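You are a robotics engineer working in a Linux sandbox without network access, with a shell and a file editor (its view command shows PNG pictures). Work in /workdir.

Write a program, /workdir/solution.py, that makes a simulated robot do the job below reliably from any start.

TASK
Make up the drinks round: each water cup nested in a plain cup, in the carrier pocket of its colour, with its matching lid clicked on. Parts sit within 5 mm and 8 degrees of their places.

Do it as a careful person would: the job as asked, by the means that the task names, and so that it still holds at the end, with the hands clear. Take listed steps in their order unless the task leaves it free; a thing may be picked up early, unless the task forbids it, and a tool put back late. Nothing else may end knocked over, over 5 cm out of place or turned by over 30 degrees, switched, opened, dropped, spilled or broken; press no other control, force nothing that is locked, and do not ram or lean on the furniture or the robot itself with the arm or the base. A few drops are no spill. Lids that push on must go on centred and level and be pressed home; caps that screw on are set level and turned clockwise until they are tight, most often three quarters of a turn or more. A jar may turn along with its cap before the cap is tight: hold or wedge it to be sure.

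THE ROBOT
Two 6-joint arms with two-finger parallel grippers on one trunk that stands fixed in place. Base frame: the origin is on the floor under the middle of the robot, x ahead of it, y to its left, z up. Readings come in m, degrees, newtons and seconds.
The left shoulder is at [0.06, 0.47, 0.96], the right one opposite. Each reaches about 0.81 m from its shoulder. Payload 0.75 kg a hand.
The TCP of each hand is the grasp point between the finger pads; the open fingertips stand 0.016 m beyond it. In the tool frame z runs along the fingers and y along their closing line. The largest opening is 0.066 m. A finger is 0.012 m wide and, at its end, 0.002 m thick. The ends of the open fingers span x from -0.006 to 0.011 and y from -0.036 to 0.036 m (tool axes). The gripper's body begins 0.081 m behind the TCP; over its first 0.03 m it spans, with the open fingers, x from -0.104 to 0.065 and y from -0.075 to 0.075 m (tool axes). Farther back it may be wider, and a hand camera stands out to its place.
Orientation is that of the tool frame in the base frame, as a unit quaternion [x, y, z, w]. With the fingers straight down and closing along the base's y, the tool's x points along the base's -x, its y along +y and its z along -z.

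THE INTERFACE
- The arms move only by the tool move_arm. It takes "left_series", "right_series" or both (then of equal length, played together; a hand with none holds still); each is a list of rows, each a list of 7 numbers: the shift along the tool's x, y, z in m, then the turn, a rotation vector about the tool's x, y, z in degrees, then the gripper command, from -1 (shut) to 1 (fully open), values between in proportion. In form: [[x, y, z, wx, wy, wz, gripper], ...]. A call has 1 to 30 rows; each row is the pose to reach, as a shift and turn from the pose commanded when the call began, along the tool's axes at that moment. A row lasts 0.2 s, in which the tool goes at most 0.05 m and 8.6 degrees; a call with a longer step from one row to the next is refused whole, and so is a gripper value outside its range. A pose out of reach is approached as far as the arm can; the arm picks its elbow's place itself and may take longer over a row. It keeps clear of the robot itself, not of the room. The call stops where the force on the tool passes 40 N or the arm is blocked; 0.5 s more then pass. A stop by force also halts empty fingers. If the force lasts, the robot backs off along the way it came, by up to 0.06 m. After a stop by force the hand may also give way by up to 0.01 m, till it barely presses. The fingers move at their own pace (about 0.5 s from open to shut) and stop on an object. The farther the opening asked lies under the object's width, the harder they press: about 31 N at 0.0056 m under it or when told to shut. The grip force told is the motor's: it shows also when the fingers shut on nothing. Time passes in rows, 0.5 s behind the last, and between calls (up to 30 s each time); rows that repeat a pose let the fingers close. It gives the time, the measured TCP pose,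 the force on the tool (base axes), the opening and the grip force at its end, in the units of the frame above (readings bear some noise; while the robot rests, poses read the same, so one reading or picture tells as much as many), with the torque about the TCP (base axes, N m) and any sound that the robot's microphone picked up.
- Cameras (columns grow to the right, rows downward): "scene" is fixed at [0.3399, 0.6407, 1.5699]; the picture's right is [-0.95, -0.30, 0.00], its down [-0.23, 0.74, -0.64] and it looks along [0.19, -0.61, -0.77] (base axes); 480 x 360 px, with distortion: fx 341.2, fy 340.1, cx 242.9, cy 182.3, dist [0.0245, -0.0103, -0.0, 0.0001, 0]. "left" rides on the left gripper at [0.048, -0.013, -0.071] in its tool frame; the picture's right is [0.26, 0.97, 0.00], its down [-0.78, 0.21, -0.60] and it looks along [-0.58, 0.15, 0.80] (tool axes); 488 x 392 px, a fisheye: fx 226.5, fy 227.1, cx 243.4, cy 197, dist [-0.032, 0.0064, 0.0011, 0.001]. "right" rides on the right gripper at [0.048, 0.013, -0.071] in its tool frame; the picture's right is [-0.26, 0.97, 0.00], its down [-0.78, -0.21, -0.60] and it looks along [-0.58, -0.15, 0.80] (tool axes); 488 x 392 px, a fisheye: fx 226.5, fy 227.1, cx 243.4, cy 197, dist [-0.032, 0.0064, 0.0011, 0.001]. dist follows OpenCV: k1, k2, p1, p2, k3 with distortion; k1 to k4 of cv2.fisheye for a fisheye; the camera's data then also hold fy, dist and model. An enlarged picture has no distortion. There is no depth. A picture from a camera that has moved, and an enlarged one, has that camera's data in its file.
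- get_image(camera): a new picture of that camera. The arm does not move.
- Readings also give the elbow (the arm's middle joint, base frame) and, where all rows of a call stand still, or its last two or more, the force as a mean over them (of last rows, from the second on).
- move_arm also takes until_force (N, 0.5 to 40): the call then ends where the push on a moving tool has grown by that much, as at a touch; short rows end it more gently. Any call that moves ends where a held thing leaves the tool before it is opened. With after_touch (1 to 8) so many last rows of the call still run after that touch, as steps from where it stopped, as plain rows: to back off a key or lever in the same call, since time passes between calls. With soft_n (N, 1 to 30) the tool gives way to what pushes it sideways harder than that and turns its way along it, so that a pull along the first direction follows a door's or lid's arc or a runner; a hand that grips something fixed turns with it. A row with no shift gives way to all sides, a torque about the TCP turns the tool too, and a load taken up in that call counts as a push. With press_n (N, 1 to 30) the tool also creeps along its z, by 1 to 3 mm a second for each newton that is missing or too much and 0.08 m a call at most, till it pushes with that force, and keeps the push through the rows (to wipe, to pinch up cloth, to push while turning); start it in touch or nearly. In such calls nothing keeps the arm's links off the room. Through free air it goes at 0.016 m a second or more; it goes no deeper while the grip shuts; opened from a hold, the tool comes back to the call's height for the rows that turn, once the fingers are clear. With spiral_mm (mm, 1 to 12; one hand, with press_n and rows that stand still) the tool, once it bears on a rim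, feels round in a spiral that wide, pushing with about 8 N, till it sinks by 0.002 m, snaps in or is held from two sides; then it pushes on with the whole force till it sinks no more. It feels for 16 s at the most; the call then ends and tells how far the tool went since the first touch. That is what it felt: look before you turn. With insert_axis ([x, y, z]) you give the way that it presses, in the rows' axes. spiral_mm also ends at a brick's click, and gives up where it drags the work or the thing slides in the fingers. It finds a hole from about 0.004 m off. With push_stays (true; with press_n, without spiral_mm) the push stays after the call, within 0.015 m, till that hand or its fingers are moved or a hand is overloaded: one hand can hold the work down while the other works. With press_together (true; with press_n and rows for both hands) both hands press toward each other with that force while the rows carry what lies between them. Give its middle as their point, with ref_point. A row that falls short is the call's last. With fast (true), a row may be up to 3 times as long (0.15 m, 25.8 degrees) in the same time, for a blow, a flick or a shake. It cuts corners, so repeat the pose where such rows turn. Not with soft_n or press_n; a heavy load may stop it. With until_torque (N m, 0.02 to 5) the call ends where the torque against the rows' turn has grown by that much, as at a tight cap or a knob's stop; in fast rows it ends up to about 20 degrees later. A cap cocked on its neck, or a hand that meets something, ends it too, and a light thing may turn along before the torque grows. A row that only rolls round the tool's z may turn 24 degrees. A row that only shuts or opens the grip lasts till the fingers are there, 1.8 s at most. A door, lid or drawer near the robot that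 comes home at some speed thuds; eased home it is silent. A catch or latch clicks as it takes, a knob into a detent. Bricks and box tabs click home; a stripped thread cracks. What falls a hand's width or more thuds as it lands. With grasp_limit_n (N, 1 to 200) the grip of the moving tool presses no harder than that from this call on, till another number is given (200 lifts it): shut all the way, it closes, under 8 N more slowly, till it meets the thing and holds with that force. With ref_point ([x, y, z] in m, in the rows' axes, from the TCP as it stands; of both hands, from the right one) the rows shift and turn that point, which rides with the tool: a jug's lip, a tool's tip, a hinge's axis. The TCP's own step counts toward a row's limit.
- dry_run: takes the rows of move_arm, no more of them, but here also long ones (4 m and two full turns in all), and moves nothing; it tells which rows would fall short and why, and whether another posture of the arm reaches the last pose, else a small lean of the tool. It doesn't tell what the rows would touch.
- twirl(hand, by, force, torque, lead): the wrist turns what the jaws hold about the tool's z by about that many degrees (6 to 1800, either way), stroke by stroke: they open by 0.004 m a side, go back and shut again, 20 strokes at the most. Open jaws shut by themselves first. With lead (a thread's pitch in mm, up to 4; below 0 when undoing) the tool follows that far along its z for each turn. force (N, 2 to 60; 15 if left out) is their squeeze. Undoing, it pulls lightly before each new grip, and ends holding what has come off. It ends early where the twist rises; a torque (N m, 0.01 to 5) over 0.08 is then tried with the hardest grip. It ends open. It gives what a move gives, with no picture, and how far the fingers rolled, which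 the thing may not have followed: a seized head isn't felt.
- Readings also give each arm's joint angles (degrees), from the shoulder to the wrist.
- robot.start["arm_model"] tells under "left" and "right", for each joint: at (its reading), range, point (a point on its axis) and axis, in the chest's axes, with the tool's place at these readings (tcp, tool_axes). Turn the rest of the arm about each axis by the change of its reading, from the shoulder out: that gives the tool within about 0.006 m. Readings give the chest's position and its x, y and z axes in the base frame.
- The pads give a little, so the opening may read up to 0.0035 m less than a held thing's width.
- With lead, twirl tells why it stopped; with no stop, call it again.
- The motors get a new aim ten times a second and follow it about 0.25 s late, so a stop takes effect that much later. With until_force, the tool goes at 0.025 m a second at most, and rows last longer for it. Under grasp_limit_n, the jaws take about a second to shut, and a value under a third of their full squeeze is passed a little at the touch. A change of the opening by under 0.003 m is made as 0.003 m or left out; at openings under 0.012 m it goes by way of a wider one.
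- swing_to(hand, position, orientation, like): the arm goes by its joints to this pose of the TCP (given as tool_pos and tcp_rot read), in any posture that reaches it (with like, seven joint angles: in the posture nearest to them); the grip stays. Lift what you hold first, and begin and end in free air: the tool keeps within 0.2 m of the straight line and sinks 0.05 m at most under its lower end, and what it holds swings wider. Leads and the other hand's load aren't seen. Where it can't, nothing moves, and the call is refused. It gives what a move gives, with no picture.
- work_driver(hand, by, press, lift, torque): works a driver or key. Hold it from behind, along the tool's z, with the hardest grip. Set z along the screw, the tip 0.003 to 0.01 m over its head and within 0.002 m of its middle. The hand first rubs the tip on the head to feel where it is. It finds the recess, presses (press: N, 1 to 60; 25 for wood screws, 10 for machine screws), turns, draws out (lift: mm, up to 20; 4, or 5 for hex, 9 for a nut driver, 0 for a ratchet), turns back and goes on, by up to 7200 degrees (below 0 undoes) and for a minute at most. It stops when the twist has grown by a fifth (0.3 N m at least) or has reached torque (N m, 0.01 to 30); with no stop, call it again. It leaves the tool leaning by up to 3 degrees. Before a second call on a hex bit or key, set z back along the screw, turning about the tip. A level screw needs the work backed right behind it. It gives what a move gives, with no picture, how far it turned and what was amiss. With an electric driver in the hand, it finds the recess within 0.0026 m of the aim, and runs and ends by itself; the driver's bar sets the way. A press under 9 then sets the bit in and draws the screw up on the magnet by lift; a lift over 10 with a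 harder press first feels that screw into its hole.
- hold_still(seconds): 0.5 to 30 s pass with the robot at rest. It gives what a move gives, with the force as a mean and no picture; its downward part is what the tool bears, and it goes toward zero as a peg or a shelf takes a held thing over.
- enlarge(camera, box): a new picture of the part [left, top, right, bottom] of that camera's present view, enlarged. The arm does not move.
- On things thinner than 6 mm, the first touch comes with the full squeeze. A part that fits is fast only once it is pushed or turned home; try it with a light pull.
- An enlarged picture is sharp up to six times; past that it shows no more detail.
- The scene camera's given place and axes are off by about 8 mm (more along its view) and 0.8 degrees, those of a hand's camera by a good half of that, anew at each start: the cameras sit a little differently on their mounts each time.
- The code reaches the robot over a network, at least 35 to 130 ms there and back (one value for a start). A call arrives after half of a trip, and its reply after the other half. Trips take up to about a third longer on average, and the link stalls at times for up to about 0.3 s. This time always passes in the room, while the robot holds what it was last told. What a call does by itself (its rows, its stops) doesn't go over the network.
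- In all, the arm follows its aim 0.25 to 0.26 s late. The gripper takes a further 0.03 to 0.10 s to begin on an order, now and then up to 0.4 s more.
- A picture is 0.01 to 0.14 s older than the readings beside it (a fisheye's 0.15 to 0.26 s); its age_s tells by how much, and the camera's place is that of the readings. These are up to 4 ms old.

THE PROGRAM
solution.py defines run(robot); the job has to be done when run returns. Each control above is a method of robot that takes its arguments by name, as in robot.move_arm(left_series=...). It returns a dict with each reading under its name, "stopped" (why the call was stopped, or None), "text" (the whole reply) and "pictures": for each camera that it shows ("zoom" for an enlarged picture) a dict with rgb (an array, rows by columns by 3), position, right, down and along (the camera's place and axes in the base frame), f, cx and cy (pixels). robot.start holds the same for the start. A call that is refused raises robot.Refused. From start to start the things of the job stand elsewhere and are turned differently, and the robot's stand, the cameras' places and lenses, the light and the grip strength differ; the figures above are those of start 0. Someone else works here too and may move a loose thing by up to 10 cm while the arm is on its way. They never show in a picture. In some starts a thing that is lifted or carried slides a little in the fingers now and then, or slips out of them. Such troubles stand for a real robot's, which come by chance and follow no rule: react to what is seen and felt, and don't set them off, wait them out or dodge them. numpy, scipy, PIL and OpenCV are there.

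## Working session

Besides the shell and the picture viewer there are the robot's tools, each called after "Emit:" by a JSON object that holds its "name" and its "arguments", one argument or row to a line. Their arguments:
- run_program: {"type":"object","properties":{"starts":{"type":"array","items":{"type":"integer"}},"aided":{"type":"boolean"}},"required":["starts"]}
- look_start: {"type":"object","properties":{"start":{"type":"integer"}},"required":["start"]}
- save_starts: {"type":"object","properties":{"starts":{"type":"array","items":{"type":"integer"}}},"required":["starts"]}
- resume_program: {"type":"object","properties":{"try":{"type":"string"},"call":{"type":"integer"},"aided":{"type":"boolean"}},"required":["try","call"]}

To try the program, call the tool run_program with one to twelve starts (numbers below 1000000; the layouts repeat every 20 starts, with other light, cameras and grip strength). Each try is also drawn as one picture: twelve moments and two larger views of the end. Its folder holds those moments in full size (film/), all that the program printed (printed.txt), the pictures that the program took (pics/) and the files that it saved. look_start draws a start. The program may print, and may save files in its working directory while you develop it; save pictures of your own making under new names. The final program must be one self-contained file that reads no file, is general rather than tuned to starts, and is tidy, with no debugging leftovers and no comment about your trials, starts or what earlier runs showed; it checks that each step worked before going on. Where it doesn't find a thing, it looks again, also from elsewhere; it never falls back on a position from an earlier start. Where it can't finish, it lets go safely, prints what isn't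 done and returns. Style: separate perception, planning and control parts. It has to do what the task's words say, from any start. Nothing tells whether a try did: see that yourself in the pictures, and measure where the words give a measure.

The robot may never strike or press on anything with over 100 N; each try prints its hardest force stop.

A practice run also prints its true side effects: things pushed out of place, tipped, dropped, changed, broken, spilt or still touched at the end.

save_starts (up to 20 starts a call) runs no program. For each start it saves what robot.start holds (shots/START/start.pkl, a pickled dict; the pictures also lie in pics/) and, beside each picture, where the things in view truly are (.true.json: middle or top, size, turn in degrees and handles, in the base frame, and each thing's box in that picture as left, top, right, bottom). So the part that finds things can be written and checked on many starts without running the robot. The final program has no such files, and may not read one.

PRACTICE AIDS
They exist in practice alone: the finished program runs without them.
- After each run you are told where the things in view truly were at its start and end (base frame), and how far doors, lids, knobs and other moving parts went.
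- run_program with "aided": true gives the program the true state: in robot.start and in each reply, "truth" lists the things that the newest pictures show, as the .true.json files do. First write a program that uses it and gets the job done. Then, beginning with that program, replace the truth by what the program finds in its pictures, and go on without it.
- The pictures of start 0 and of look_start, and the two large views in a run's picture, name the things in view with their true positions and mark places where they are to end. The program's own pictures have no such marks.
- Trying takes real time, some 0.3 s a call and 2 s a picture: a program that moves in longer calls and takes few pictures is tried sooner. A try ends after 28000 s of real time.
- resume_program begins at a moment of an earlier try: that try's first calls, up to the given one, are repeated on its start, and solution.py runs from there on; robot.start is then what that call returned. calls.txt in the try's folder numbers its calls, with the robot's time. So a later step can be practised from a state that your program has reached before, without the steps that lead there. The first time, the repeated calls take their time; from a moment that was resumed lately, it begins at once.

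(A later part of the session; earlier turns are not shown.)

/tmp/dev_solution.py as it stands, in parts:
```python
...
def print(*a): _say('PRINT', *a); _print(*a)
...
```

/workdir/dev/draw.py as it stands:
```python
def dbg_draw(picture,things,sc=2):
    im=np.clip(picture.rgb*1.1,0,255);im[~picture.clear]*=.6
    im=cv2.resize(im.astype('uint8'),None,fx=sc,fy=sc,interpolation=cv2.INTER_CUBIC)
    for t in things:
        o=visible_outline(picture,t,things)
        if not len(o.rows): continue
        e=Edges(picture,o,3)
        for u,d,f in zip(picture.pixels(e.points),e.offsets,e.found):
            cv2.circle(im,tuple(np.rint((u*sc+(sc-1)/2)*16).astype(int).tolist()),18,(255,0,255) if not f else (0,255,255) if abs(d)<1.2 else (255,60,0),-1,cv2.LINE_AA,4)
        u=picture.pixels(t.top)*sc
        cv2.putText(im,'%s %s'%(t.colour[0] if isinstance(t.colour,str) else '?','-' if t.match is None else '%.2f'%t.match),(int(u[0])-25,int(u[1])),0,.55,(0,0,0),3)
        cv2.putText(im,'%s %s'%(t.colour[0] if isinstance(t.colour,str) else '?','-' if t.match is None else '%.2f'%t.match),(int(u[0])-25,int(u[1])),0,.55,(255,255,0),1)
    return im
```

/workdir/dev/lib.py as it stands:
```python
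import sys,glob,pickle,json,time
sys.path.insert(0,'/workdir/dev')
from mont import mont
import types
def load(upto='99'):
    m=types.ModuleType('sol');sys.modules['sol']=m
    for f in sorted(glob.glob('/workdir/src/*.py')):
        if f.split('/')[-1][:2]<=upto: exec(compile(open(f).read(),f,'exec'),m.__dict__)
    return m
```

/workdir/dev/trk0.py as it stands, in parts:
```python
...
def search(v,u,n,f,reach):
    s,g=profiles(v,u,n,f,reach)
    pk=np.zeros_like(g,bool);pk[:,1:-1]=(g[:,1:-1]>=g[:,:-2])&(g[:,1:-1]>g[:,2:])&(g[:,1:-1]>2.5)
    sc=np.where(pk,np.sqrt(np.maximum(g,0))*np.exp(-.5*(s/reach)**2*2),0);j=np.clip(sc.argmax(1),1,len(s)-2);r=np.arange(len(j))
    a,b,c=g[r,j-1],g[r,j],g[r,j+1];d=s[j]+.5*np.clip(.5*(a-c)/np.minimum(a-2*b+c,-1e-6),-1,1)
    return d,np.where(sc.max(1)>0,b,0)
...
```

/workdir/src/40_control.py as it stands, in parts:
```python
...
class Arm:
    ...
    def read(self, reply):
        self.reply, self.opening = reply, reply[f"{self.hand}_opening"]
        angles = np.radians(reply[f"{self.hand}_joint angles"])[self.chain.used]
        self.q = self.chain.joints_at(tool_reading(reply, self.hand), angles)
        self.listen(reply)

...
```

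```bash
cd /workdir/dev && python3 rl.py 040_start76 15 16 21 26 | cut -c1-200; cat > g1.py <<'E'
import glob,re,collections
rows=[]
for f in sorted(glob.glob('/workdir/runs/0[34]*/log.txt')):
    L=open(f).read().split('\n')
    for i,l in enumerate(L):
        m=re.search(r'#(\d+) fingers 0.055 -> ([\d.]+) force ([\d.]+)',l)
        if m:
            odd='left the tool' in L[i-1] and '#'+m[1]+' ' in L[i-1]
            row=re.search(r'row (\d+)',L[i-1])[1] if odd else '-'
            nxt=[x for x in L[i+1:i+6] if 'LOOK' in x or 'PRINT' in x][:2]
            h=re.search(r'HELD ([\d.]+) sq([-\d.]+)',' '.join(nxt)); 
            rows.append((f.split('/')[-2],int(m[1]),float(m[2]),float(m[3]),row,h and (float(h[1]),float(h[2])),[x[15:60] for x in nxt if 'PRINT' in x]))
print(len(rows),'with stop',sum(r[4]!='-' for r in rows))
import numpy as np
o=np.array([r[2] for r in rows]);print(np.percentile(o,[0,5,25,50,75,95,100]))
for r in rows:
    if r[6] or not r[5] or r[5][0]<.75: print(r)
E
python3 g1.py
```

```text
15   #43 LOOK0 l t0 [ 0.   0.1 -0.2] [ 0.1 -0.1  0. ]  C:92 pc:96 
SETBACK the plain cup is not in the fingers as it should be
16   #46 LOOK1 l t0 [-0.  -0.2 -0.2] [-0.   0.1 -0. ] HELD 0.45 sq0.097 [0. 0. 0.] [0. 0. 0.] C:92 
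SETBACK the plain cup is not in the fingers as it should be
21   #59 LOOK2 l t0 [-0.  -0.1 -0.1] [-0.  0. -0.] HELD 0.47 sq0.097 [0. 0. 0.] [0. 0. 0.] C:89 
26   #72 LOOK3 l t0 [-0.2  0.   0.2] [-0.   0.1 -0.1] HELD 0.96 sq0.056 [ 1.1  0.  -1.3] [-0.4 -0.3  0. ] C:100 pc:97 
196 with stop 167
[0.0531 0.0541 0.0544 0.0546 0.055  0.0556 0.0597]
('030_start46', 107, 0.0556, 0.0, '7', None, ['the fingers have missed the plain cup'])
('030_start50', 60, 0.0552, 0.4, '-', None, ['the fingers have missed the plain cup'])
('030_start50', 117, 0.0552, 0.7, '-', None, ['the left arm was stopped: stopped in row 12 ('])
('031_start56', 83, 0.0559, 1.6, '6', (0.46, 0.051), ['the plain cup is not in the fingers as it sho'])
('031_start59', 26, 0.0551, 1.4, '-', None, ['the left arm was stopped: stopped in row 1 (l'])
('031_start62', 44, 0.0573, 4.2, '6', None, ['the right arm was stopped: stopped in row 4 ('])
('031_start62', 72, 0.0554, 0.0, '8', None, ['the fingers have missed the plain cup'])
('031_start70', 66, 0.0558, 2.1, '8', (0.4, 0.052), ['the plain cup is not in the fingers as it sho'])
('035_start51', 141, 0.055, 1.3, '8', (0.74, 0.065), [])
('035_start55', 63, 0.055, 0.6, '-', None, ['the left arm was stopped: stopped in row 1 (l'])
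('035_start55', 87, 0.0552, 1.1, '-', None, ['the left arm was stopped: stopped in row 10 ('])
('035_start55', 288, 0.0552, 0.0, '-', None, ['the fingers have missed the plain cup'])
('035_start55', 340, 0.055, 0.1, '-', None, ['the fingers have missed the plain cup'])
('035_start55', 392, 0.0552, 0.1, '-', None, ['the fingers have missed the plain cup'])
('035_start55', 442, 0.055, 0.1, '-', None, ['the fingers have missed the plain cup'])
('035_start55', 493, 0.055, 0.0, '-', None, ['the fingers have missed the plain cup'])
('040_start71', 150, 0.0552, 1.3, '-', None, ['the left arm was stopped: stopped in row 1 (l'])
('040_start76', 44, 0.0531, 3.1, '6', (0.45, 0.097), ['the plain cup is not in the fingers as it sho'])
('040_start76', 57, 0.0531, 4.1, '6', (0.47, 0.097), ['the plain cup is not in the fingers as it sho'])
('040_start76', 89, 0.0545, 1.2, '6', (0.39, 0.074), ['the plain cup is not in the fingers as it sho'])
```

View /workdir/pics/m.png

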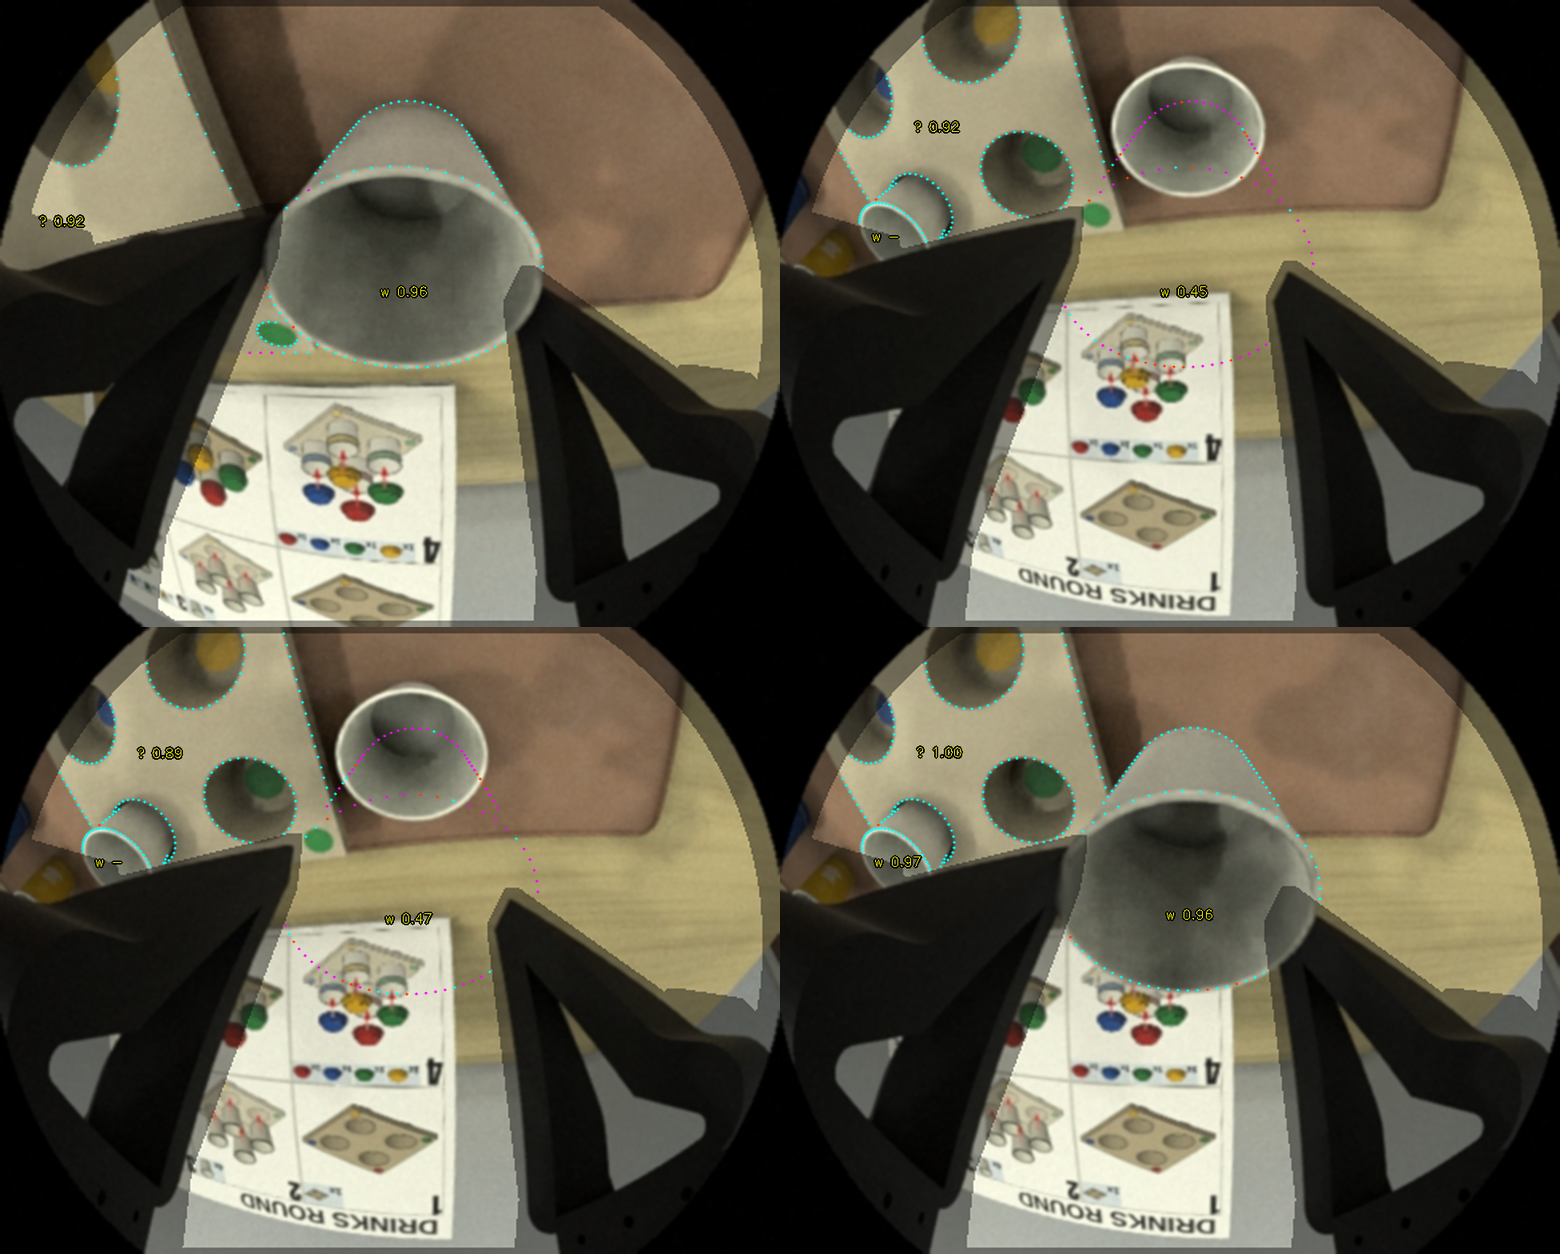

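```bash
cd /workdir/dev && ls -t | head -70 | tr '\n' ' '; grep -l "0.05[2-6]" e*.py; grep -il "dent\|crush\|spoil\|squash" ../runs/*/printed.txt ../runs/*/log.txt 2>/dev/null | head; for f in $(grep -l "0.05[2-6]" e*.py); do echo "== $f"; cat $f | head -40; done | head -150
```

```text
g1.py o2.py off.py sheet.py final_v1.py e13.py e12.py s10.py s9.py e11.py e10.py s8.py s7.py s6.py s5.py s4.py a9.py e9.py s3.py x1.py s2.py s1.py tr.py tmp.py m5.py m4.py m3.py m2.py y1.py z9.py m1.py z8.py e8.py z7.py z6.py z5.py e7.py z4.py e6.py z3.py z2.py z1.py wrap.py ev.py e5.py e4.py build.py e3.py k1.py e2.py z.py ed.py e1.py rl.py q3.py q2.py q1.py p1.py draw.py lib.py t8.py t7.py t6.py t5.py t4.py t3.py trk0.py t2.py xbase.py t1.py 
```

```bash
cd /workdir/runs && for d in $(ls | cut -c1-3 | uniq); do f=$(ls -d ${d}_* | head -1); echo "$f: $(grep -h -A8 'def closing\|def grip_force\|PLAIN' $f/solution.py | grep -i 'white\|PLAIN' | grep -v '"""' | head -2 | tr '\n' ' ' | cut -c1-170) | $(tail -c 100 $f/printed.txt | tr '\n' ' ' | cut -c1-80)"; done; cat 006*/printed.txt 007*/printed.txt 008*/printed.txt | head -60 | cut -c1-200
```

```text
002_start1:  | 
003_start5:  | 
004_start5:  | 38 -7.   -0.11] F [7.0, -11.2, -4.8] J [57.8, 32.1, 0.0, 93.3, -8.3, 52.4, 62.6]
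005_start0:  |  -0.1  77.7   0.5] dq [ 0.67  1.09  0.39 -0.1  -0.62  0.56] F [8.1, 3.5, 3.3] op
006_start14:  | h a held thing") RuntimeError: setback with a held thing  calls 36 looks 14 robo
007_start14:  | 2.4 6 0.0504 4.2 84.6 10 0.047 7.7 87.0 10 0.0456 7.3 89.3 calls 52 looks 8 robo
008_start14:  |  the tool; the commanded pose is now the measured one calls 306 looks 100 robot 
009_start14:  | ess     raise NotImplementedError NotImplementedError  calls 210 looks 73 robot 
010_start14:  | 5.2   3.7  -3.1  12.1 -11.4   2.6] 0.29066791837069955 calls 242 looks 14 robot 
011_start14:  |  2)] [-0.4  1.2 -1.5 -0.1  0.4  1.8] 0.9862937651367746 calls 264 looks 6 robot 
012_start0:  | ^^^^^^^^^^^^^^^^^^^^^^ RuntimeError: too many setbacks  calls 99 looks 34 robot 
013_start0:  | 12.2 45:47.8/15.5,47.8/15.3 42:44.9/17.3,44.9/17.0crack calls 74 looks 14 robot 
014_start0:  | 2.3/2.8,52.2/2.9 52.3/6.0,48.5/18.3 51.6/2.7!,51.7/2.7 calls 105 looks 17 robot 
015_start0:     return (0.04, 3.0) if thing.colour == "white" else (0.047, 9.0)  | The round is made up. calls 325 looks 101 robot time 597.4 wall 898 
016_start21:     return (0.04, 3.0) if thing.colour == "white" else (0.047, 9.0)  | Setback: the red lid has moved The round is made up. calls 295 looks 99 robot ti
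017_start0:     return (0.04, 3.0) if thing.colour == "white" else (0.047, 9.0)  | 5.4/0.9 t3.1 55.4/0.7 t3.8 55.4/1.1 t4.6 55.4/1.2 t5.4 calls 201 looks 23 robot 
018_start0:     return (0.04, 3.0) if thing.colour == "white" else (0.047, 9.0)  | 0.0 56.2/0.0 56.2/0.1 Setback: the plain cup has moved calls 147 looks 25 robot 
019_start0:     return (0.04, 3.0) if thing.colour == "white" else (0.047, 9.0)  | calls 355 looks 56 robot time 493.5 wall 664 
020_start24:     return (0.055, 10.0) if thing.colour == "white" else (0.047, 9.0)  | The round is made up. calls 333 looks 110 robot time 582.6 wall 898 
021_start33:  | 
022_start33:  | 
023_start33:  | 
024_start33:  | 
025_start41:  | 
026_start33:  | 
027_start33:  | 
028_start33:  | None None [('water cup', [534.0, 87.0, 803.0], 142.0), ('plain cup', [534.0, 87.
029_start33:     return (0.055, 10.0) if thing.colour == "white" else (0.047, 9.0)  | calls 488 looks 20 robot time 928.8 wall 1193 
030_start33:     return (0.055, 10.0) if thing.colour == "white" else (0.047, 9.0)  | The round is made up. calls 283 looks 90 robot time 508.0 wall 783 
031_start51:     return (0.055, 10.0) if thing.colour == "white" else (0.047, 9.0)  | The round is made up. calls 374 looks 112 robot time 661.3 wall 973 
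032_start59:     return (0.055, 10.0) if thing.colour == "white" else (0.047, 9.0)  | 0.0532 7.7 cup [0.366, -0.07, 0.868] 1 dz 43.6 None None calls 161 looks 1 robot
033_start59:     return (0.055, 10.0) if thing.colour == "white" else (0.047, 9.0)  |  back 487.8 z 0.9228 op 0.0517 7.1 6 dz 30.8 None None calls 251 looks 17 robot 
034_start45:     return (0.055, 10.0) if thing.colour == "white" else (0.047, 9.0)  | calls 409 looks 141 robot time 720.1 wall 838 
035_start10:     return (0.055, 10.0) if thing.colour == "white" else (0.047, 9.0)  | The round is made up. calls 376 looks 107 robot time 684.7 wall 855 
036_start45:     return (0.055, 10.0) if thing.colour == "white" else (0.047, 9.0)  | 0.528, -0.026, 0.812], 1)] 167 [('p', [0.529, -0.025, 0.807], 2), ('w', [0.529, 
037_start55:     return (0.055, 10.0) if thing.colour == "white" else (0.047, 9.0)  | [0.443, -0.052, 0.802], 0)] 224 [('p', [0.443, -0.052, 0.79], 0), ('w', [0.443, 
038_start0:     return (0.055, 10.0) if thing.colour == "white" else (0.047, 9.0)  | n -0.5 first+0.02 -0.1 resync moved -1.9 up -0.1 down -0.9 calls 28 looks 0 robo
039_start63:     return (0.055, 10.0) if thing.colour == "white" else (0.047, 9.0)  | ht arm was stopped: right hand out of reach, approached as far as the arm can Th
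040_start64:     return (0.055, 10.0) if thing.colour == "white" else (0.047, 9.0)  | The round is made up. calls 310 looks 99 robot time 549.5 wall 575 
the plain cup is not seen in the fingers
gers

During handling of the above exception, another exception occurred:

Traceback (most recent call last):
  File "solution.py", line 1649, in run
    else: _run(R)
          ~~~~^^^
  File "solution.py", line 1559, in run
    Job(robot).carry_out()
    ~~~~~~~~~~~~~~~~~~~~^^
  File "solution.py", line 1555, in carry_out
    self.recover()
    ~~~~~~~~~~~~^^
  File "solution.py", line 1545, in recover
    raise RuntimeError("setback with a held thing")
RuntimeError: setback with a held thing

calls 36 looks 14 robot time 67.2 wall 90
1.5 0.0514 6.8 64.3
1.5 0.0502 3.9 67.1
2.5 0.0504 4.0 69.5
2.5 0.0504 3.0 71.7
4 0.0504 3.7 77.8
4 0.0504 4.4 80.0
6 0.0504 3.4 82.4
6 0.0504 4.2 84.6
10 0.047 7.7 87.0
10 0.0456 7.3 89.3
calls 52 looks 8 robot time 91.6 wall 57
the left arm was stopped: stopped in row 8 (left hand): the held thing left the tool; the commanded pose is now the measured one
the left arm was stopped: stopped in row 8 (left hand): the held thing left the tool; the commanded pose is now the measured one
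the left arm was stopped: stopped in row 8 (left hand): the held thing left the tool; the commanded pose is now the measured one
the left arm was stopped: stopped in row 8 (left hand): the held thing left the tool; the commanded pose is now the measured one
the left arm was stopped: stopped in row 8 (left hand): the held thing left the tool; the commanded pose is now the measured one
the left arm was stopped: stopped in row 8 (left hand): the held thing left the tool; the commanded pose is now the measured one
the left arm was stopped: stopped in row 8 (left hand): the held thing left the tool; the commanded pose is now the measured one
the left arm was stopped: stopped in row 8 (left hand): the held thing left the tool; the commanded pose is now the measured one
the left arm was stopped: stopped in row 8 (left hand): the held thing left the tool; the commanded pose is now the measured one
the left arm was stopped: stopped in row 8 (left hand): the held thing left the tool; the commanded pose is now the measured one
the left arm was stopped: stopped in row 8 (left hand): the held thing left the tool; the commanded pose is now the measured one
the left arm was stopped: stopped in row 8 (left hand): the held thing left the tool; the commanded pose is now the measured one
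the left arm was stopped: stopped in row 8 (left hand): the held thing left the tool; the commanded pose is now the measured one
the left arm was stopped: stopped in row 8 (left hand): the held thing left the tool; the commanded pose is now the measured one
the left arm was stopped: stopped in row 8 (left hand): the held thing left the tool; the commanded pose is now the measured one
the left arm was stopped: stopped in row 8 (left hand): the held thing left the tool; the commanded pose is now the measured one
the left arm was stopped: stopped in row 8 (left hand): the held thing left the tool; the commanded pose is now the measured one
the left arm was stopped: stopped in row 8 (left hand): the held thing left the tool; the commanded pose is now the measured one
the left arm was stopped: stopped in row 8 (left hand): the held thing left the tool; the commanded pose is now the measured one
the left arm was stopped: stopped in row 8 (left hand): the held thing left the tool; the commanded pose is now the measured one
the left arm was stopped: stopped in row 8 (left hand): the held thing left the tool; the commanded pose is now the measured one
the left arm was stopped: stopped in row 8 (left hand): the held thing left the tool; the commanded pose is now the measured one
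the left arm was stopped: stopped in row 8 (left hand): the held thing left the tool; the commanded pose is now the measured one
the left arm was stopped: stopped in row 8 (left hand): the held thing left the tool; the commanded pose is now the measured one
the left arm was stopped: stopped in row 8 (left hand): the held thing left the tool; the commanded pose is now the measured one
the left arm was stopped: stopped in row 8 (left hand): the held thing left the tool; the commanded pose is now the measured one
the left arm was stopped: stopped in row 8 (left hand): the held thing left the tool; the commanded pose is now the measured one
the left arm was stopped: stopped in row 8 (left hand): the held thing left the tool; the commanded pose is now the measured one
the left arm was stopped: stopped in row 8 (left hand): the held thing left the tool; the commanded pose is now the measured onegrep: 002_start1/solution.py: No such file or directory
tail: cannot open '002_start1/printed.txt' for reading: No such file or directory
```

```bash
cd /workdir/runs && for f in 013_start0 014_start0 017_start0 018_start0; do echo == $f; cut -c1-260 $f/printed.txt | head -24; done; cat ../dev/e6.py | head -30
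```

```text
== 013_start0
plain 10 58:58.1/1.5,58.1/1.2 55:54.2/1.3!,54.2/1.1 52:51.4/3.0!,51.4/3.4 48:49.3/4.9,49.3/4.0 45:46.0/6.0,46.0/6.4 42:43.3/7.5,43.2/6.5crack
plain 30 58:56.5/2.1!,59.2/0.0 55:55.7/1.7!,55.7/1.3 52:52.6/1.8!,51.1/1.2 48:49.0/2.4!,49.0/1.6crack
blue  30 58:57.0/2.2!,57.0/2.1 55:55.9/3.3!,55.7/10.4 52:52.8/7.6,52.8/6.9 48:50.6/11.6,50.6/12.2 45:47.8/15.5,47.8/15.3 42:44.9/17.3,44.9/17.0crack
calls 74 looks 14 robot time 130.7 wall 150
== 014_start0
52 4 54.4/2.3,53.8/1.4 53.8/1.8,53.8/1.8 52.6/2.2,52.4/2.2 53.2/2.2,52.6/1.8 52.7/2.8,52.7/2.4
49 4 52.0/4.2,51.5/3.0 50.6/9.4,50.8/3.5 53.8/2.3,53.8/1.5 54.2/2.4,54.1/1.4 52.3/8.9,51.0/4.0
0 2.5 50.4/8.3,50.6/3.2 52.6/2.3,52.6/2.1 50.6/10.6,51.1/3.3 52.7/2.5,52.7/2.6 54.2/1.7,54.2/2.3
52 7 52.4/3.0,52.3/3.1 52.6/2.7,52.4/2.7 52.3/2.8,52.2/2.9 52.3/6.0,48.5/18.3 51.6/2.7!,51.7/2.7
calls 105 looks 17 robot time 207.1 wall 254
== 017_start0
40 3 55.7/5.1 t1.4 51.0/3.4 t3.4 51.0/3.0 t4.1 51.0/3.0 t4.9 51.0/3.1 t5.7
40 1 53.3/11.8 t1.8 50.6/2.8 t4.3 50.8/2.9 t5.1 50.8/3.1 t5.9 50.8/3.4 t6.6
56 200 56.2/2.4 t1.0 56.0/0.7S t3.2 56.0/1.0 t3.9 56.0/0.8 t4.7 56.0/1.3 t5.5
40 3 52.7/5.3 t2.1 50.2/4.0 t4.5 50.2/4.0 t5.2 50.2/4.4 t6.0 50.2/4.0 t6.8
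55 10 54.4/2.1S t1.8 54.2/1.9 t3.8 54.2/1.4 t4.6 54.2/1.6 t5.3 54.2/1.5 t6.1
0 2 57.4/1.6 t1.2 55.4/0.9 t3.1 55.4/0.7 t3.8 55.4/1.1 t4.6 55.4/1.2 t5.4
calls 201 looks 23 robot time 166.1 wall 227
== 018_start0
D 54.4/1.6S3 54.4/1.8 r54.4/1.5 54.4/1.5 54.4/1.2 54.4/1.1
C 54.8/2.3S8 54.5/1.5 r54.5/1.7 54.5/1.6 54.5/1.4 54.5/1.4
B 55.8/1.0S4 55.8/1.0 r55.8/1.0 55.8/0.7 55.8/0.8 55.8/0.9
E 50.9/3.9S3 56.4/0.5 r56.4/1.0 56.4/1.3 56.4/0.9 56.4/1.3
A 55.0/1.2S4 55.0/1.3 r55.0/1.7 55.0/1.4 55.0/1.6 55.0/1.4
D 54.4/2.1S4 54.2/1.0 r54.2/1.8 54.2/1.1 54.2/1.7 54.2/1.4
B 55.3/1.6S3 55.2/1.4 r55.2/1.1 55.2/1.5 55.2/1.9 55.2/1.6
A 54.8/2.2S4 54.6/1.4 r54.6/1.3 54.6/1.1 54.6/1.4 54.6/1.2
E 56.6/1.2 56.6/1.1 56.5/1.0 56.6/1.1 56.6/1.1
C 55.8/1.0S10 55.9/0.5 r55.8/0.3 55.8/0.2 55.8/1.5 55.8/0.1
A 56.4/0.2S4 56.2/0.0 r56.2/0.1 56.2/0.0 56.2/0.0 56.2/0.1
Setback: the plain cup has moved
calls 147 looks 25 robot time 254.1 wall 316
import random
def _prepare(job, thing):
    scene = job.scene
    pick = min((Planner(scene, thing, p).pick(False) for p in range(4)), key=lambda p: p.cost)
    if not np.isfinite(pick.cost): return None
    arm = job.use(pick.hand); arm.grip, arm.fingers, yaw = pick.grip, OPENING, thing.pose.yaw
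    goal = lambda: Pose(thing.pose.p).spun(yaw)
    job.hover(arm, goal()); job.look(arm)
    job.steer(arm, thing, goal, 0.024, ROUGH); job.steer(arm, thing, goal, 0, CLOSE)
    return arm, goal
def _raw(arm, poses, **kw):
    try: arm.send(poses, **kw); s = ''
    except Setback as e: s = 'S'
    return '%.1f/%.1f%s%s' % (arm.opening * 1000, arm.reply[arm.hand + '_finger_force'], s, '!' + arm.reply['heard'] if arm.reply.get('heard') else '')
def fresh(job, R):
    for _ in range(8):
        if job.attempt(job.find_carrier) is True: break
    job.survey(); cups = [t for t in job.scene.loose if str(t) == 'plain cup']; series = []
    configs = [(40, 3), (40, 1), (56, 200), (40, 3), (55, 10), (0, 2)]
    for k, (ask, lim) in enumerate(configs):
        thing = cups[k % len(cups)]; job.scene.allow_slide(thing, .002)
        got = job.attempt(_prepare, job, thing)
        if not isinstance(got, tuple): job.recover(); continue
        arm, goal = got; still = arm.chain.forward(arm.q - arm.lag(arm.q, 0))[0]
        arm.send([still] * 2); arm.fingers = ask / 1000; t0 = R.t
        out = [_raw(arm, [still.shifted([0, 0, .0003])], grasp_limit_n=lim), 't%.1f' % (R.t - t0)]; pics = []
        for i in range(16):
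            p = dict(R.get_image(camera=arm.hand)['pictures'][arm.hand]); p['rgb'] = cv2.imencode('.png', np.asarray(p['rgb']))[1]; pics.append(p)
        for i in range(4): out += [_raw(arm, [still]), 't%.1f' % (R.t - t0)]
        series.append((ask, lim, arm.body.mount, pics, out)); _print(ask, lim, *out)
```

```bash
cd /workdir/runs && ls -d 019* 018* 017*; for f in 019*; do echo == $f; cut -c1-200 $f/printed.txt | head -30; done; tail -n +20 ../dev/e8.py | head -30; head -20 ../dev/e8.py; grep -l crack 0*/log.txt | head -20
```

```text
017_start0
017_start10
017_start26
017_start29
018_start0
018_start10
018_start26
018_start29
019_start0
019_start10
019_start12
019_start19
019_start22
019_start26
019_start29
019_start37
== 019_start0
calls 355 looks 56 robot time 493.5 wall 664
== 019_start10
calls 358 looks 59 robot time 518.2 wall 677
== 019_start12
Setback: the plain cup has moved
calls 208 looks 38 robot time 289.6 wall 348
== 019_start19
calls 355 looks 61 robot time 503.3 wall 671
== 019_start22
Setback: the plain cup has moved
calls 268 looks 43 robot time 379.5 wall 470
== 019_start26
calls 352 looks 59 robot time 480.1 wall 669
== 019_start29
Setback: the plain cup has moved
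calls 289 looks 51 robot time 410.9 wall 511
== 019_start37
calls 352 looks 57 robot time 500.6 wall 648
def fresh(job, R):
    for _ in range(8):
        if job.attempt(job.find_carrier) is True: break
    job.survey(); cups = [t for t in job.scene.loose if str(t) == 'plain cup']; res = []
    for thing, (ask, lim) in zip(cups, random.sample(CONFIGS, 4)):
        job.scene.allow_slide(thing, .002)
        got = job.attempt(_prepare, job, thing)
        if not isinstance(got, tuple): job.recover(); continue
        arm, goal = got; line = []
        for rep in range(9):
            job.scene.allow_slide(thing, .002)
            if job.attempt(job.steer, arm, thing, goal, 0, 1.5 * CLOSE): break
            d, m = _dent(job, arm, thing); line.append('[%.1f]' % d)
            if d > 1 or rep == 8: break
            g = goal(); a = _try(arm, arm.set_fingers, ask / 1000, lim)
            b = _try(arm, arm.reach, g.shifted(.04 * UP), .06)
            if not arm.in_step: _try(arm, arm.resync)
            z = min((t for t in arm.reply['truth'] if t['name'] == 'plain cup'), key=lambda t: np.linalg.norm(np.array(t['centre']) - arm.frame.p))['centre'][2] if 0 else None
            r = R.get_image(camera=arm.hand); z = min((t for t in r['truth'] if t['name'] == 'plain cup'), key=lambda t: np.linalg.norm(np.array(t['centre'][:2]) - arm.frame.p[:2]))['centre'][2]
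            if z < .795: line.append('%s,%s LOST' % (a, b))
            else: line.append('%s,%s' % (a, b)); _try(arm, arm.settle, g, ROUGH * [2, .6, 1])
            _try(arm, arm.set_fingers, OPENING)
        res.append('%s %s ' % (ask, lim) + ' '.join(line)); open('res.txt', 'w').write('\n'.join(res) + '\n')
        arm.rise(carrying_height(job.scene))
CONFIGS = [(55, 10), (55, 7), (54, 10), (54, 7)]
import random
def _prepare(job, thing):
    scene = job.scene
    pick = min((Planner(scene, thing, p).pick(False) for p in range(4)), key=lambda p: p.cost)
    if not np.isfinite(pick.cost): return None
    arm = job.use(pick.hand); arm.grip, arm.fingers, yaw = pick.grip, OPENING, thing.pose.yaw
    goal = lambda: Pose(thing.pose.p).spun(yaw)
    job.hover(arm, goal()); job.look(arm)
    job.steer(arm, thing, goal, 0.024, 2 * ROUGH)
    return arm, goal
def _try(arm, f, *a, **kw):
    try: f(*a, **kw); s = ''
    except Setback as e: s = 'S' + str(e).split('row')[-1][:3].strip()
    return '%.1f/%.1f%s%s' % (arm.opening * 1000, arm.reply[arm.hand + '_finger_force'], s, '!' + arm.reply['heard'] if arm.reply.get('heard') else '')
import copy
def _dent(job, arm, thing):
    v = arm.view(); c = copy.deepcopy(thing); c.squeeze = 0; c.pinch = c.pose.R.T @ v.tool.R[:, 1]; c.pose = Pose([*c.pose.p[:2], TRAY_Z], c.pose.R)
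    m = fit_thing(v.picture, c, np.r_[.003, .003, .0005, .3 * DEG, .3 * DEG, .001], [o for o in job.scene.things if o is not thing])
    return c.squeeze * 61, m
def fresh(job, R):
012_start0/log.txt
012_start10/log.txt
013_start0/log.txt
013_start1/log.txt
013_start10/log.txt
013_start2/log.txt
013_start3/log.txt
013_start4/log.txt
```

```bash
cd /workdir/runs && cat 019*/res.txt | sed 's/\[-\?0\.[0-9]\]/./g' | cut -c1-250
```

```text
55 10 . 54.4/1.3S8,54.4/1.7 . 54.2/1.7S8,54.2/1.8 . 54.7/1.0S8,54.7/0.8 . 54.5/1.6S8,54.5/1.3 . 54.7/1.3S8,54.7/1.3 . 54.5/1.5S8,54.5/1.6 . 55.0/1.2S8,55.0/1.1 . 54.7/1.4S8,54.7/1.9 .
55 7 . 55.1/1.3S10,55.1/1.5 . 54.2/1.3S8,54.2/1.7 . 55.6/0.0S8,54.5/0.0 LOST . 54.8/1.3S8,54.8/0.8 . 54.6/1.0S8,55.1/1.1 . 54.2/0.9S7,54.2/1.8 . 56.4/0.9S7,55.2/0.1 LOST . 54.6/0.0S7,55.0/1.7 .
54 7 . 53.9/1.8S10,53.9/2.2 . 54.1/1.7S12,54.1/1.4 . 54.0/2.0S11,54.0/1.9 . 53.8/1.5S10,53.8/1.7 . 53.8/1.8S9,53.8/1.6 . 53.8/1.8S9,53.8/1.8 . 53.8/1.0S10,53.8/1.5 . 53.8/1.6S10,53.8/1.7 .
54 10 . 53.4/2.1S8,53.3/2.0 . 53.8/2.4S8,53.8/2.1 . 53.4/2.2S8,53.4/1.8 . 53.8/1.6S8,53.8/1.5 . 53.8/1.5S8,53.8/1.5 . 53.6/1.9S8,53.6/2.0 . 53.5/1.3S8,53.5/2.3 . 53.4/1.7S8,53.4/1.9 .
54 10 . 53.3/1.6S8,53.3/2.2 . 53.3/2.4S8,53.3/2.4 . 53.3/2.3S8,53.3/2.7 . 54.7/1.9S8,53.6/0.1 LOST . 52.9/1.8S7,52.9/2.2 . 53.6/1.7S8,53.6/1.7 . 53.3/1.0S8,53.3/2.1 . 53.3/2.0S8,53.3/1.7 .
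55 7 . 55.1/0.1S7,54.4/1.9 . 54.4/1.6S8,54.4/1.4 . 54.0/1.4S8,54.0/1.6 . 53.6/1.7,53.6/1.3 . 55.4/0.1S8,55.1/0.1 LOST . 54.4/2.0S8,54.4/1.7 . 54.0/0.9S8,54.0/1.8 . 55.4/0.1S8,54.4/1.8 .
54 7 . 53.6/0.8S9,53.6/0.1 LOST . 53.6/2.1S9,53.6/1.8 . 53.6/1.5S9,53.6/1.5 . 54.7/1.4S8,53.3/2.1 . 54.0/0.7S10,54.0/1.5 . 54.0/1.0S9,54.0/1.8 . 53.6/0.1S8,54.4/1.2 . 53.6/1.2S8,53.6/1.4 .
55 10 . 54.4/1.2S7,54.4/1.1 . 54.4/1.6S8,54.4/1.4 . 55.1/0.9S7,55.1/1.0 . 54.0/2.5S7,53.6/0.9 . 54.4/1.1S8,54.4/1.6 . 54.4/0.9S7,54.4/1.2 . 54.4/1.7S8,54.4/1.7 . 54.4/1.0S8,54.4/1.2 .
54 7 . 55.1/1.1S9,53.5/1.8 [1.2]
54 10 . 53.1/2.2S8,53.1/1.7 . 53.1/1.9S8,53.1/2.1 . 53.5/1.8S8,53.5/1.8 . 54.8/0.1S7,54.5/0.2 LOST . 53.1/2.0S7,53.1/1.5 . 53.1/2.0S7,53.1/1.5 . 53.1/1.9S8,53.1/2.4 . 53.1/1.6S7,53.1/2.3 .
55 10 . 54.8/1.1S8,54.8/1.1 . 54.5/1.5S7,54.5/1.4 . 54.1/1.8S7,54.1/1.6 . 54.8/1.3S8,54.8/1.6 . 54.1/1.7S8,54.5/1.6 . 54.8/1.3S8,54.8/1.2 . 54.5/1.3S8,54.5/1.0 . 54.5/1.4S7,54.5/1.6 .
55 10 . 54.6/1.4S8,54.6/1.4 . 54.2/2.4S6,54.2/1.3 . 54.6/1.1S8,54.6/2.0 . 54.2/1.8S7,54.2/1.0 . 54.6/0.7S7,54.6/1.6 . 54.2/1.1S7,54.2/1.3 . 54.2/1.9S7,54.2/1.3 . 54.6/1.3S8,54.6/1.1 .
54 10 . 53.4/2.3S8,53.4/1.8 . 53.8/2.0S8,53.4/1.6 . 54.2/1.6S8,54.2/2.0 . 53.4/1.5S8,53.4/1.8 . 53.4/2.2S8,53.4/2.3 . 53.4/1.8S8,53.4/1.8 . 53.8/2.3S8,53.8/2.1 . 53.4/2.2S8,53.4/1.8 .
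55 7 . 53.4/2.6S8,53.4/1.9 . 53.8/2.0,53.8/2.1 . 53.4/1.6S7,53.4/2.0 . 53.8/2.1,53.8/1.9 . 53.4/1.7S7,53.4/1.4 . 53.8/2.0S7,53.8/1.6 . 55.0/1.7,55.0/1.3 . 55.4/1.6,55.4/1.1 .
54 7 . 54.2/1.7S10,54.2/1.5 . 53.8/1.6S8,53.8/1.3 . 53.8/1.6S8,53.8/1.7 . 54.6/1.4S8,54.2/0.0 LOST . 53.4/1.5S8,53.4/1.8 . 53.0/1.7S7,53.0/2.2 . 53.8/2.0S9,53.8/1.4 . 51.5/2.6S7,53.4/1.9 .
55 10 . 54.8/1.1S8,54.8/0.9 . 54.6/1.7S7,54.6/1.8 . 54.8/1.3S8,54.8/1.2 . 54.3/1.1S7,54.3/1.5 . 54.8/1.5S8,54.8/1.0 . 54.6/1.2S8,54.6/1.0 . 54.3/1.9S8,54.3/1.7 . 54.6/1.3S8,54.6/1.3 .
54 10 . 53.9/2.1S8,53.9/1.9 . 53.5/1.9S8,53.5/1.9 . 53.9/2.2S8,53.9/1.7 . 53.5/0.9S8,53.5/1.6 . 53.7/2.0S8,53.7/2.4 . 53.9/1.5S8,53.9/2.1 . 53.7/1.5S8,53.7/1.8 . 53.7/2.0S8,53.5/1.8 .
54 7 . 53.9/2.1S9,53.9/1.9 . 53.9/1.4S10,53.7/1.5 . 53.9/2.0S10,53.9/1.4 . 53.9/1.8S10,53.9/2.4 . 53.9/1.5S10,53.9/1.6 . 53.9/2.0S10,53.9/1.5 . 54.1/1.5S11,54.1/2.3 . 54.3/1.3,54.3/1.8 .
54 7 [-1.0] 54.2/1.3,54.2/1.3 . 54.1/2.3S9,54.1/1.7 . 53.7/1.8S9,53.7/2.1 [-1.0] 54.1/2.2S10,54.1/2.0 [-1.0] 53.7/1.8S9,53.7/1.9 . 55.8/1.9S8,53.4/2.1 [-1.0] 53.9/1.8S9,53.7/2.1 [-1.1] 53.7/1.8S9,53.7/1.9 [-1.0]
55 10 . 54.6/1.5S8,54.6/1.4 . 54.2/2.4S8,54.2/1.8 . 54.9/1.5S8,54.9/1.6 . 54.7/1.6S8,54.7/1.5 . 54.7/1.5S8,54.7/1.6 . 54.7/1.6S8,54.7/1.4 . 54.6/1.7S8,54.6/1.9 . 54.4/1.6S8,54.4/1.4 .
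55 7 . 55.9/1.1S8,55.9/0.1 LOST . 54.1/1.5S8,54.1/1.4 . 54.2/1.5S8,54.2/2.1 . 55.1/0.1S8,55.3/0.1 LOST . 55.3/0.2S8,55.1/1.4 . 55.6/1.8S8,55.1/1.3 . 55.1/0.8S7,55.9/0.0 LOST . 54.1/1.6S8,54.1/1.5 .
54 10 . 53.4/1.7S8,53.4/2.1 . 53.6/1.8S8,53.6/2.0 . 53.4/1.8S8,53.4/2.3 . 53.6/2.3S8,53.6/2.2 . 51.9/3.8S8,53.6/2.2 . 55.1/0.0S8,53.9/0.1 LOST . 53.6/1.1S7,53.6/0.8 . 53.7/1.9S8,53.7/1.2 .
54 10 . 53.5/1.9S8,53.5/2.3 . 53.8/2.3S8,53.8/2.1 . 54.3/1.6,54.3/1.5 . 53.5/2.1S8,53.5/1.8 . 53.5/1.5S8,53.5/2.0 . 54.0/1.0S8,54.0/1.0 . 54.9/2.4S8,54.6/0.1 LOST . 53.2/1.0S7,53.2/2.0 .
55 10 . 54.3/1.6S7,54.3/1.2 . 54.6/2.1S8,54.6/1.6 . 54.3/1.5S8,54.3/1.8 . 54.6/1.6S8,54.6/1.5 . 54.6/1.9S8,54.6/0.9 . 54.9/1.8S8,54.9/1.4 . 54.6/1.2S8,54.6/1.5 . 54.3/1.7S7,54.3/1.5 .
55 7 . 55.2/1.8S8,54.9/1.3 . 54.3/1.6S8,54.3/1.2 . 56.0/0.1S7,55.2/1.3 . 55.7/1.9S7,55.2/1.5 . 55.2/0.7,55.2/0.7 . 54.9/0.1S7,55.2/1.2 . 55.7/1.5S7,54.9/0.9 . 54.6/1.5S8,54.6/0.9 .
54 10 . 53.4/1.8S8,53.4/1.9 . 53.8/1.5S8,53.8/1.6 . 53.0/2.1S8,53.0/2.3 . 53.8/1.8S8,53.8/1.7 . 53.0/1.7S8,53.0/2.6 . 53.0/1.9S8,53.0/2.0 . 53.0/1.7S8,53.0/2.5 . 53.0/2.0S8,53.0/2.0 .
55 7 . 54.2/1.2S8,54.2/1.7 . 54.6/0.0S7,55.0/1.1 . 55.0/0.0S8,55.4/1.0 . 54.2/2.1S7,53.8/1.7 . 55.0/0.0S7,55.4/0.7 . 54.2/2.3S7,53.8/1.3 . 54.6/1.9S7,54.6/0.0 LOST . 55.4/0.0S6,55.0/0.1 LOST .
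54 7 . 53.4/1.9S8,53.4/1.6 . 54.2/0.0S8,53.0/1.0 . 53.0/1.7S7,53.0/1.5 . 53.0/1.2,53.0/1.2 [1.0] 53.4/1.1S7,53.4/0.9 . 53.4/1.0S7,53.4/1.5 . 53.0/1.3S7,53.0/1.6 . 53.0/1.5S8,53.0/1.2 .
55 10 . 54.2/1.0S7,54.2/1.2 . 54.6/1.2S8,54.6/1.0 . 54.2/1.7S7,54.2/1.6 . 54.6/1.7S7,54.6/0.9 . 54.2/2.3S7,53.8/1.4 . 54.2/1.8S7,54.2/0.8 . 54.2/1.5S8,54.2/1.3 . 54.2/2.0S7,54.2/1.4 .
```

```bash
cd /workdir/dev && grep -n "TAKE.*lid\|DELIVER.*lid\|SEATED.*lid" ../runs/040_start76/log.txt | cut -c1-150; cat > g2.py <<'E'
# lid yaw errors at the end of all logged runs, by truth; and the planned spins
import glob,re,pickle,numpy as np
errs=[]
for f in sorted(glob.glob('/workdir/runs/0[2-4]*/log.txt')):
    for l in open(f):
        if l.startswith(' SEATED') and 'lid' in l:
            v=re.findall(r'\[([^\]]*)\]',l); y=float(v[1].split()[2]); errs.append(y)
            if abs(y)>4: print(f.split('/')[-2],l.strip()[:110])
print(len(errs),np.std(errs),np.percentile(np.abs(errs),[50,90,99]))
E
python3 g2.py
```

```text
344:TAKE left red lid [332.6  45.7 755. ] pocket 3 tilt 16 cost 0.9
357: DELIVER red lid
371: SEATED red lid [-0.4  0.9 -1.6] [-0.8  0.1 -1.4] 1.0 [529.3 106.1 829.8]
373:TAKE left green lid [334.  -44.6 755.1] pocket 0 tilt 16 cost 1.0
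386: DELIVER green lid
404: SEATED green lid [-0.8  0.8 -1.3] [-0.7  0.4 -0.3] 1.0 [530.1 198.9 828.2]
406:TAKE left blue lid [330.4 225.2 754.6] pocket 2 tilt 12 cost 0.6
420: DELIVER blue lid
440: SEATED blue lid [ 0.4  1.5 -2.3] [ 0.1 -0.  -0.1] 1.0 [436.7 107.9 827.9]
442:TAKE left yellow lid [331.2 135.1 754.6] pocket 1 tilt 12 cost 0.7
455: DELIVER yellow lid
472: SEATED yellow lid [-0.3  1.  -4.2] [ 0.8  0.3 -1.8] 0.9615384615384616 [438.2 199.  825.4]
202 0.9516243549067465 [0.5   1.5   3.298]
```

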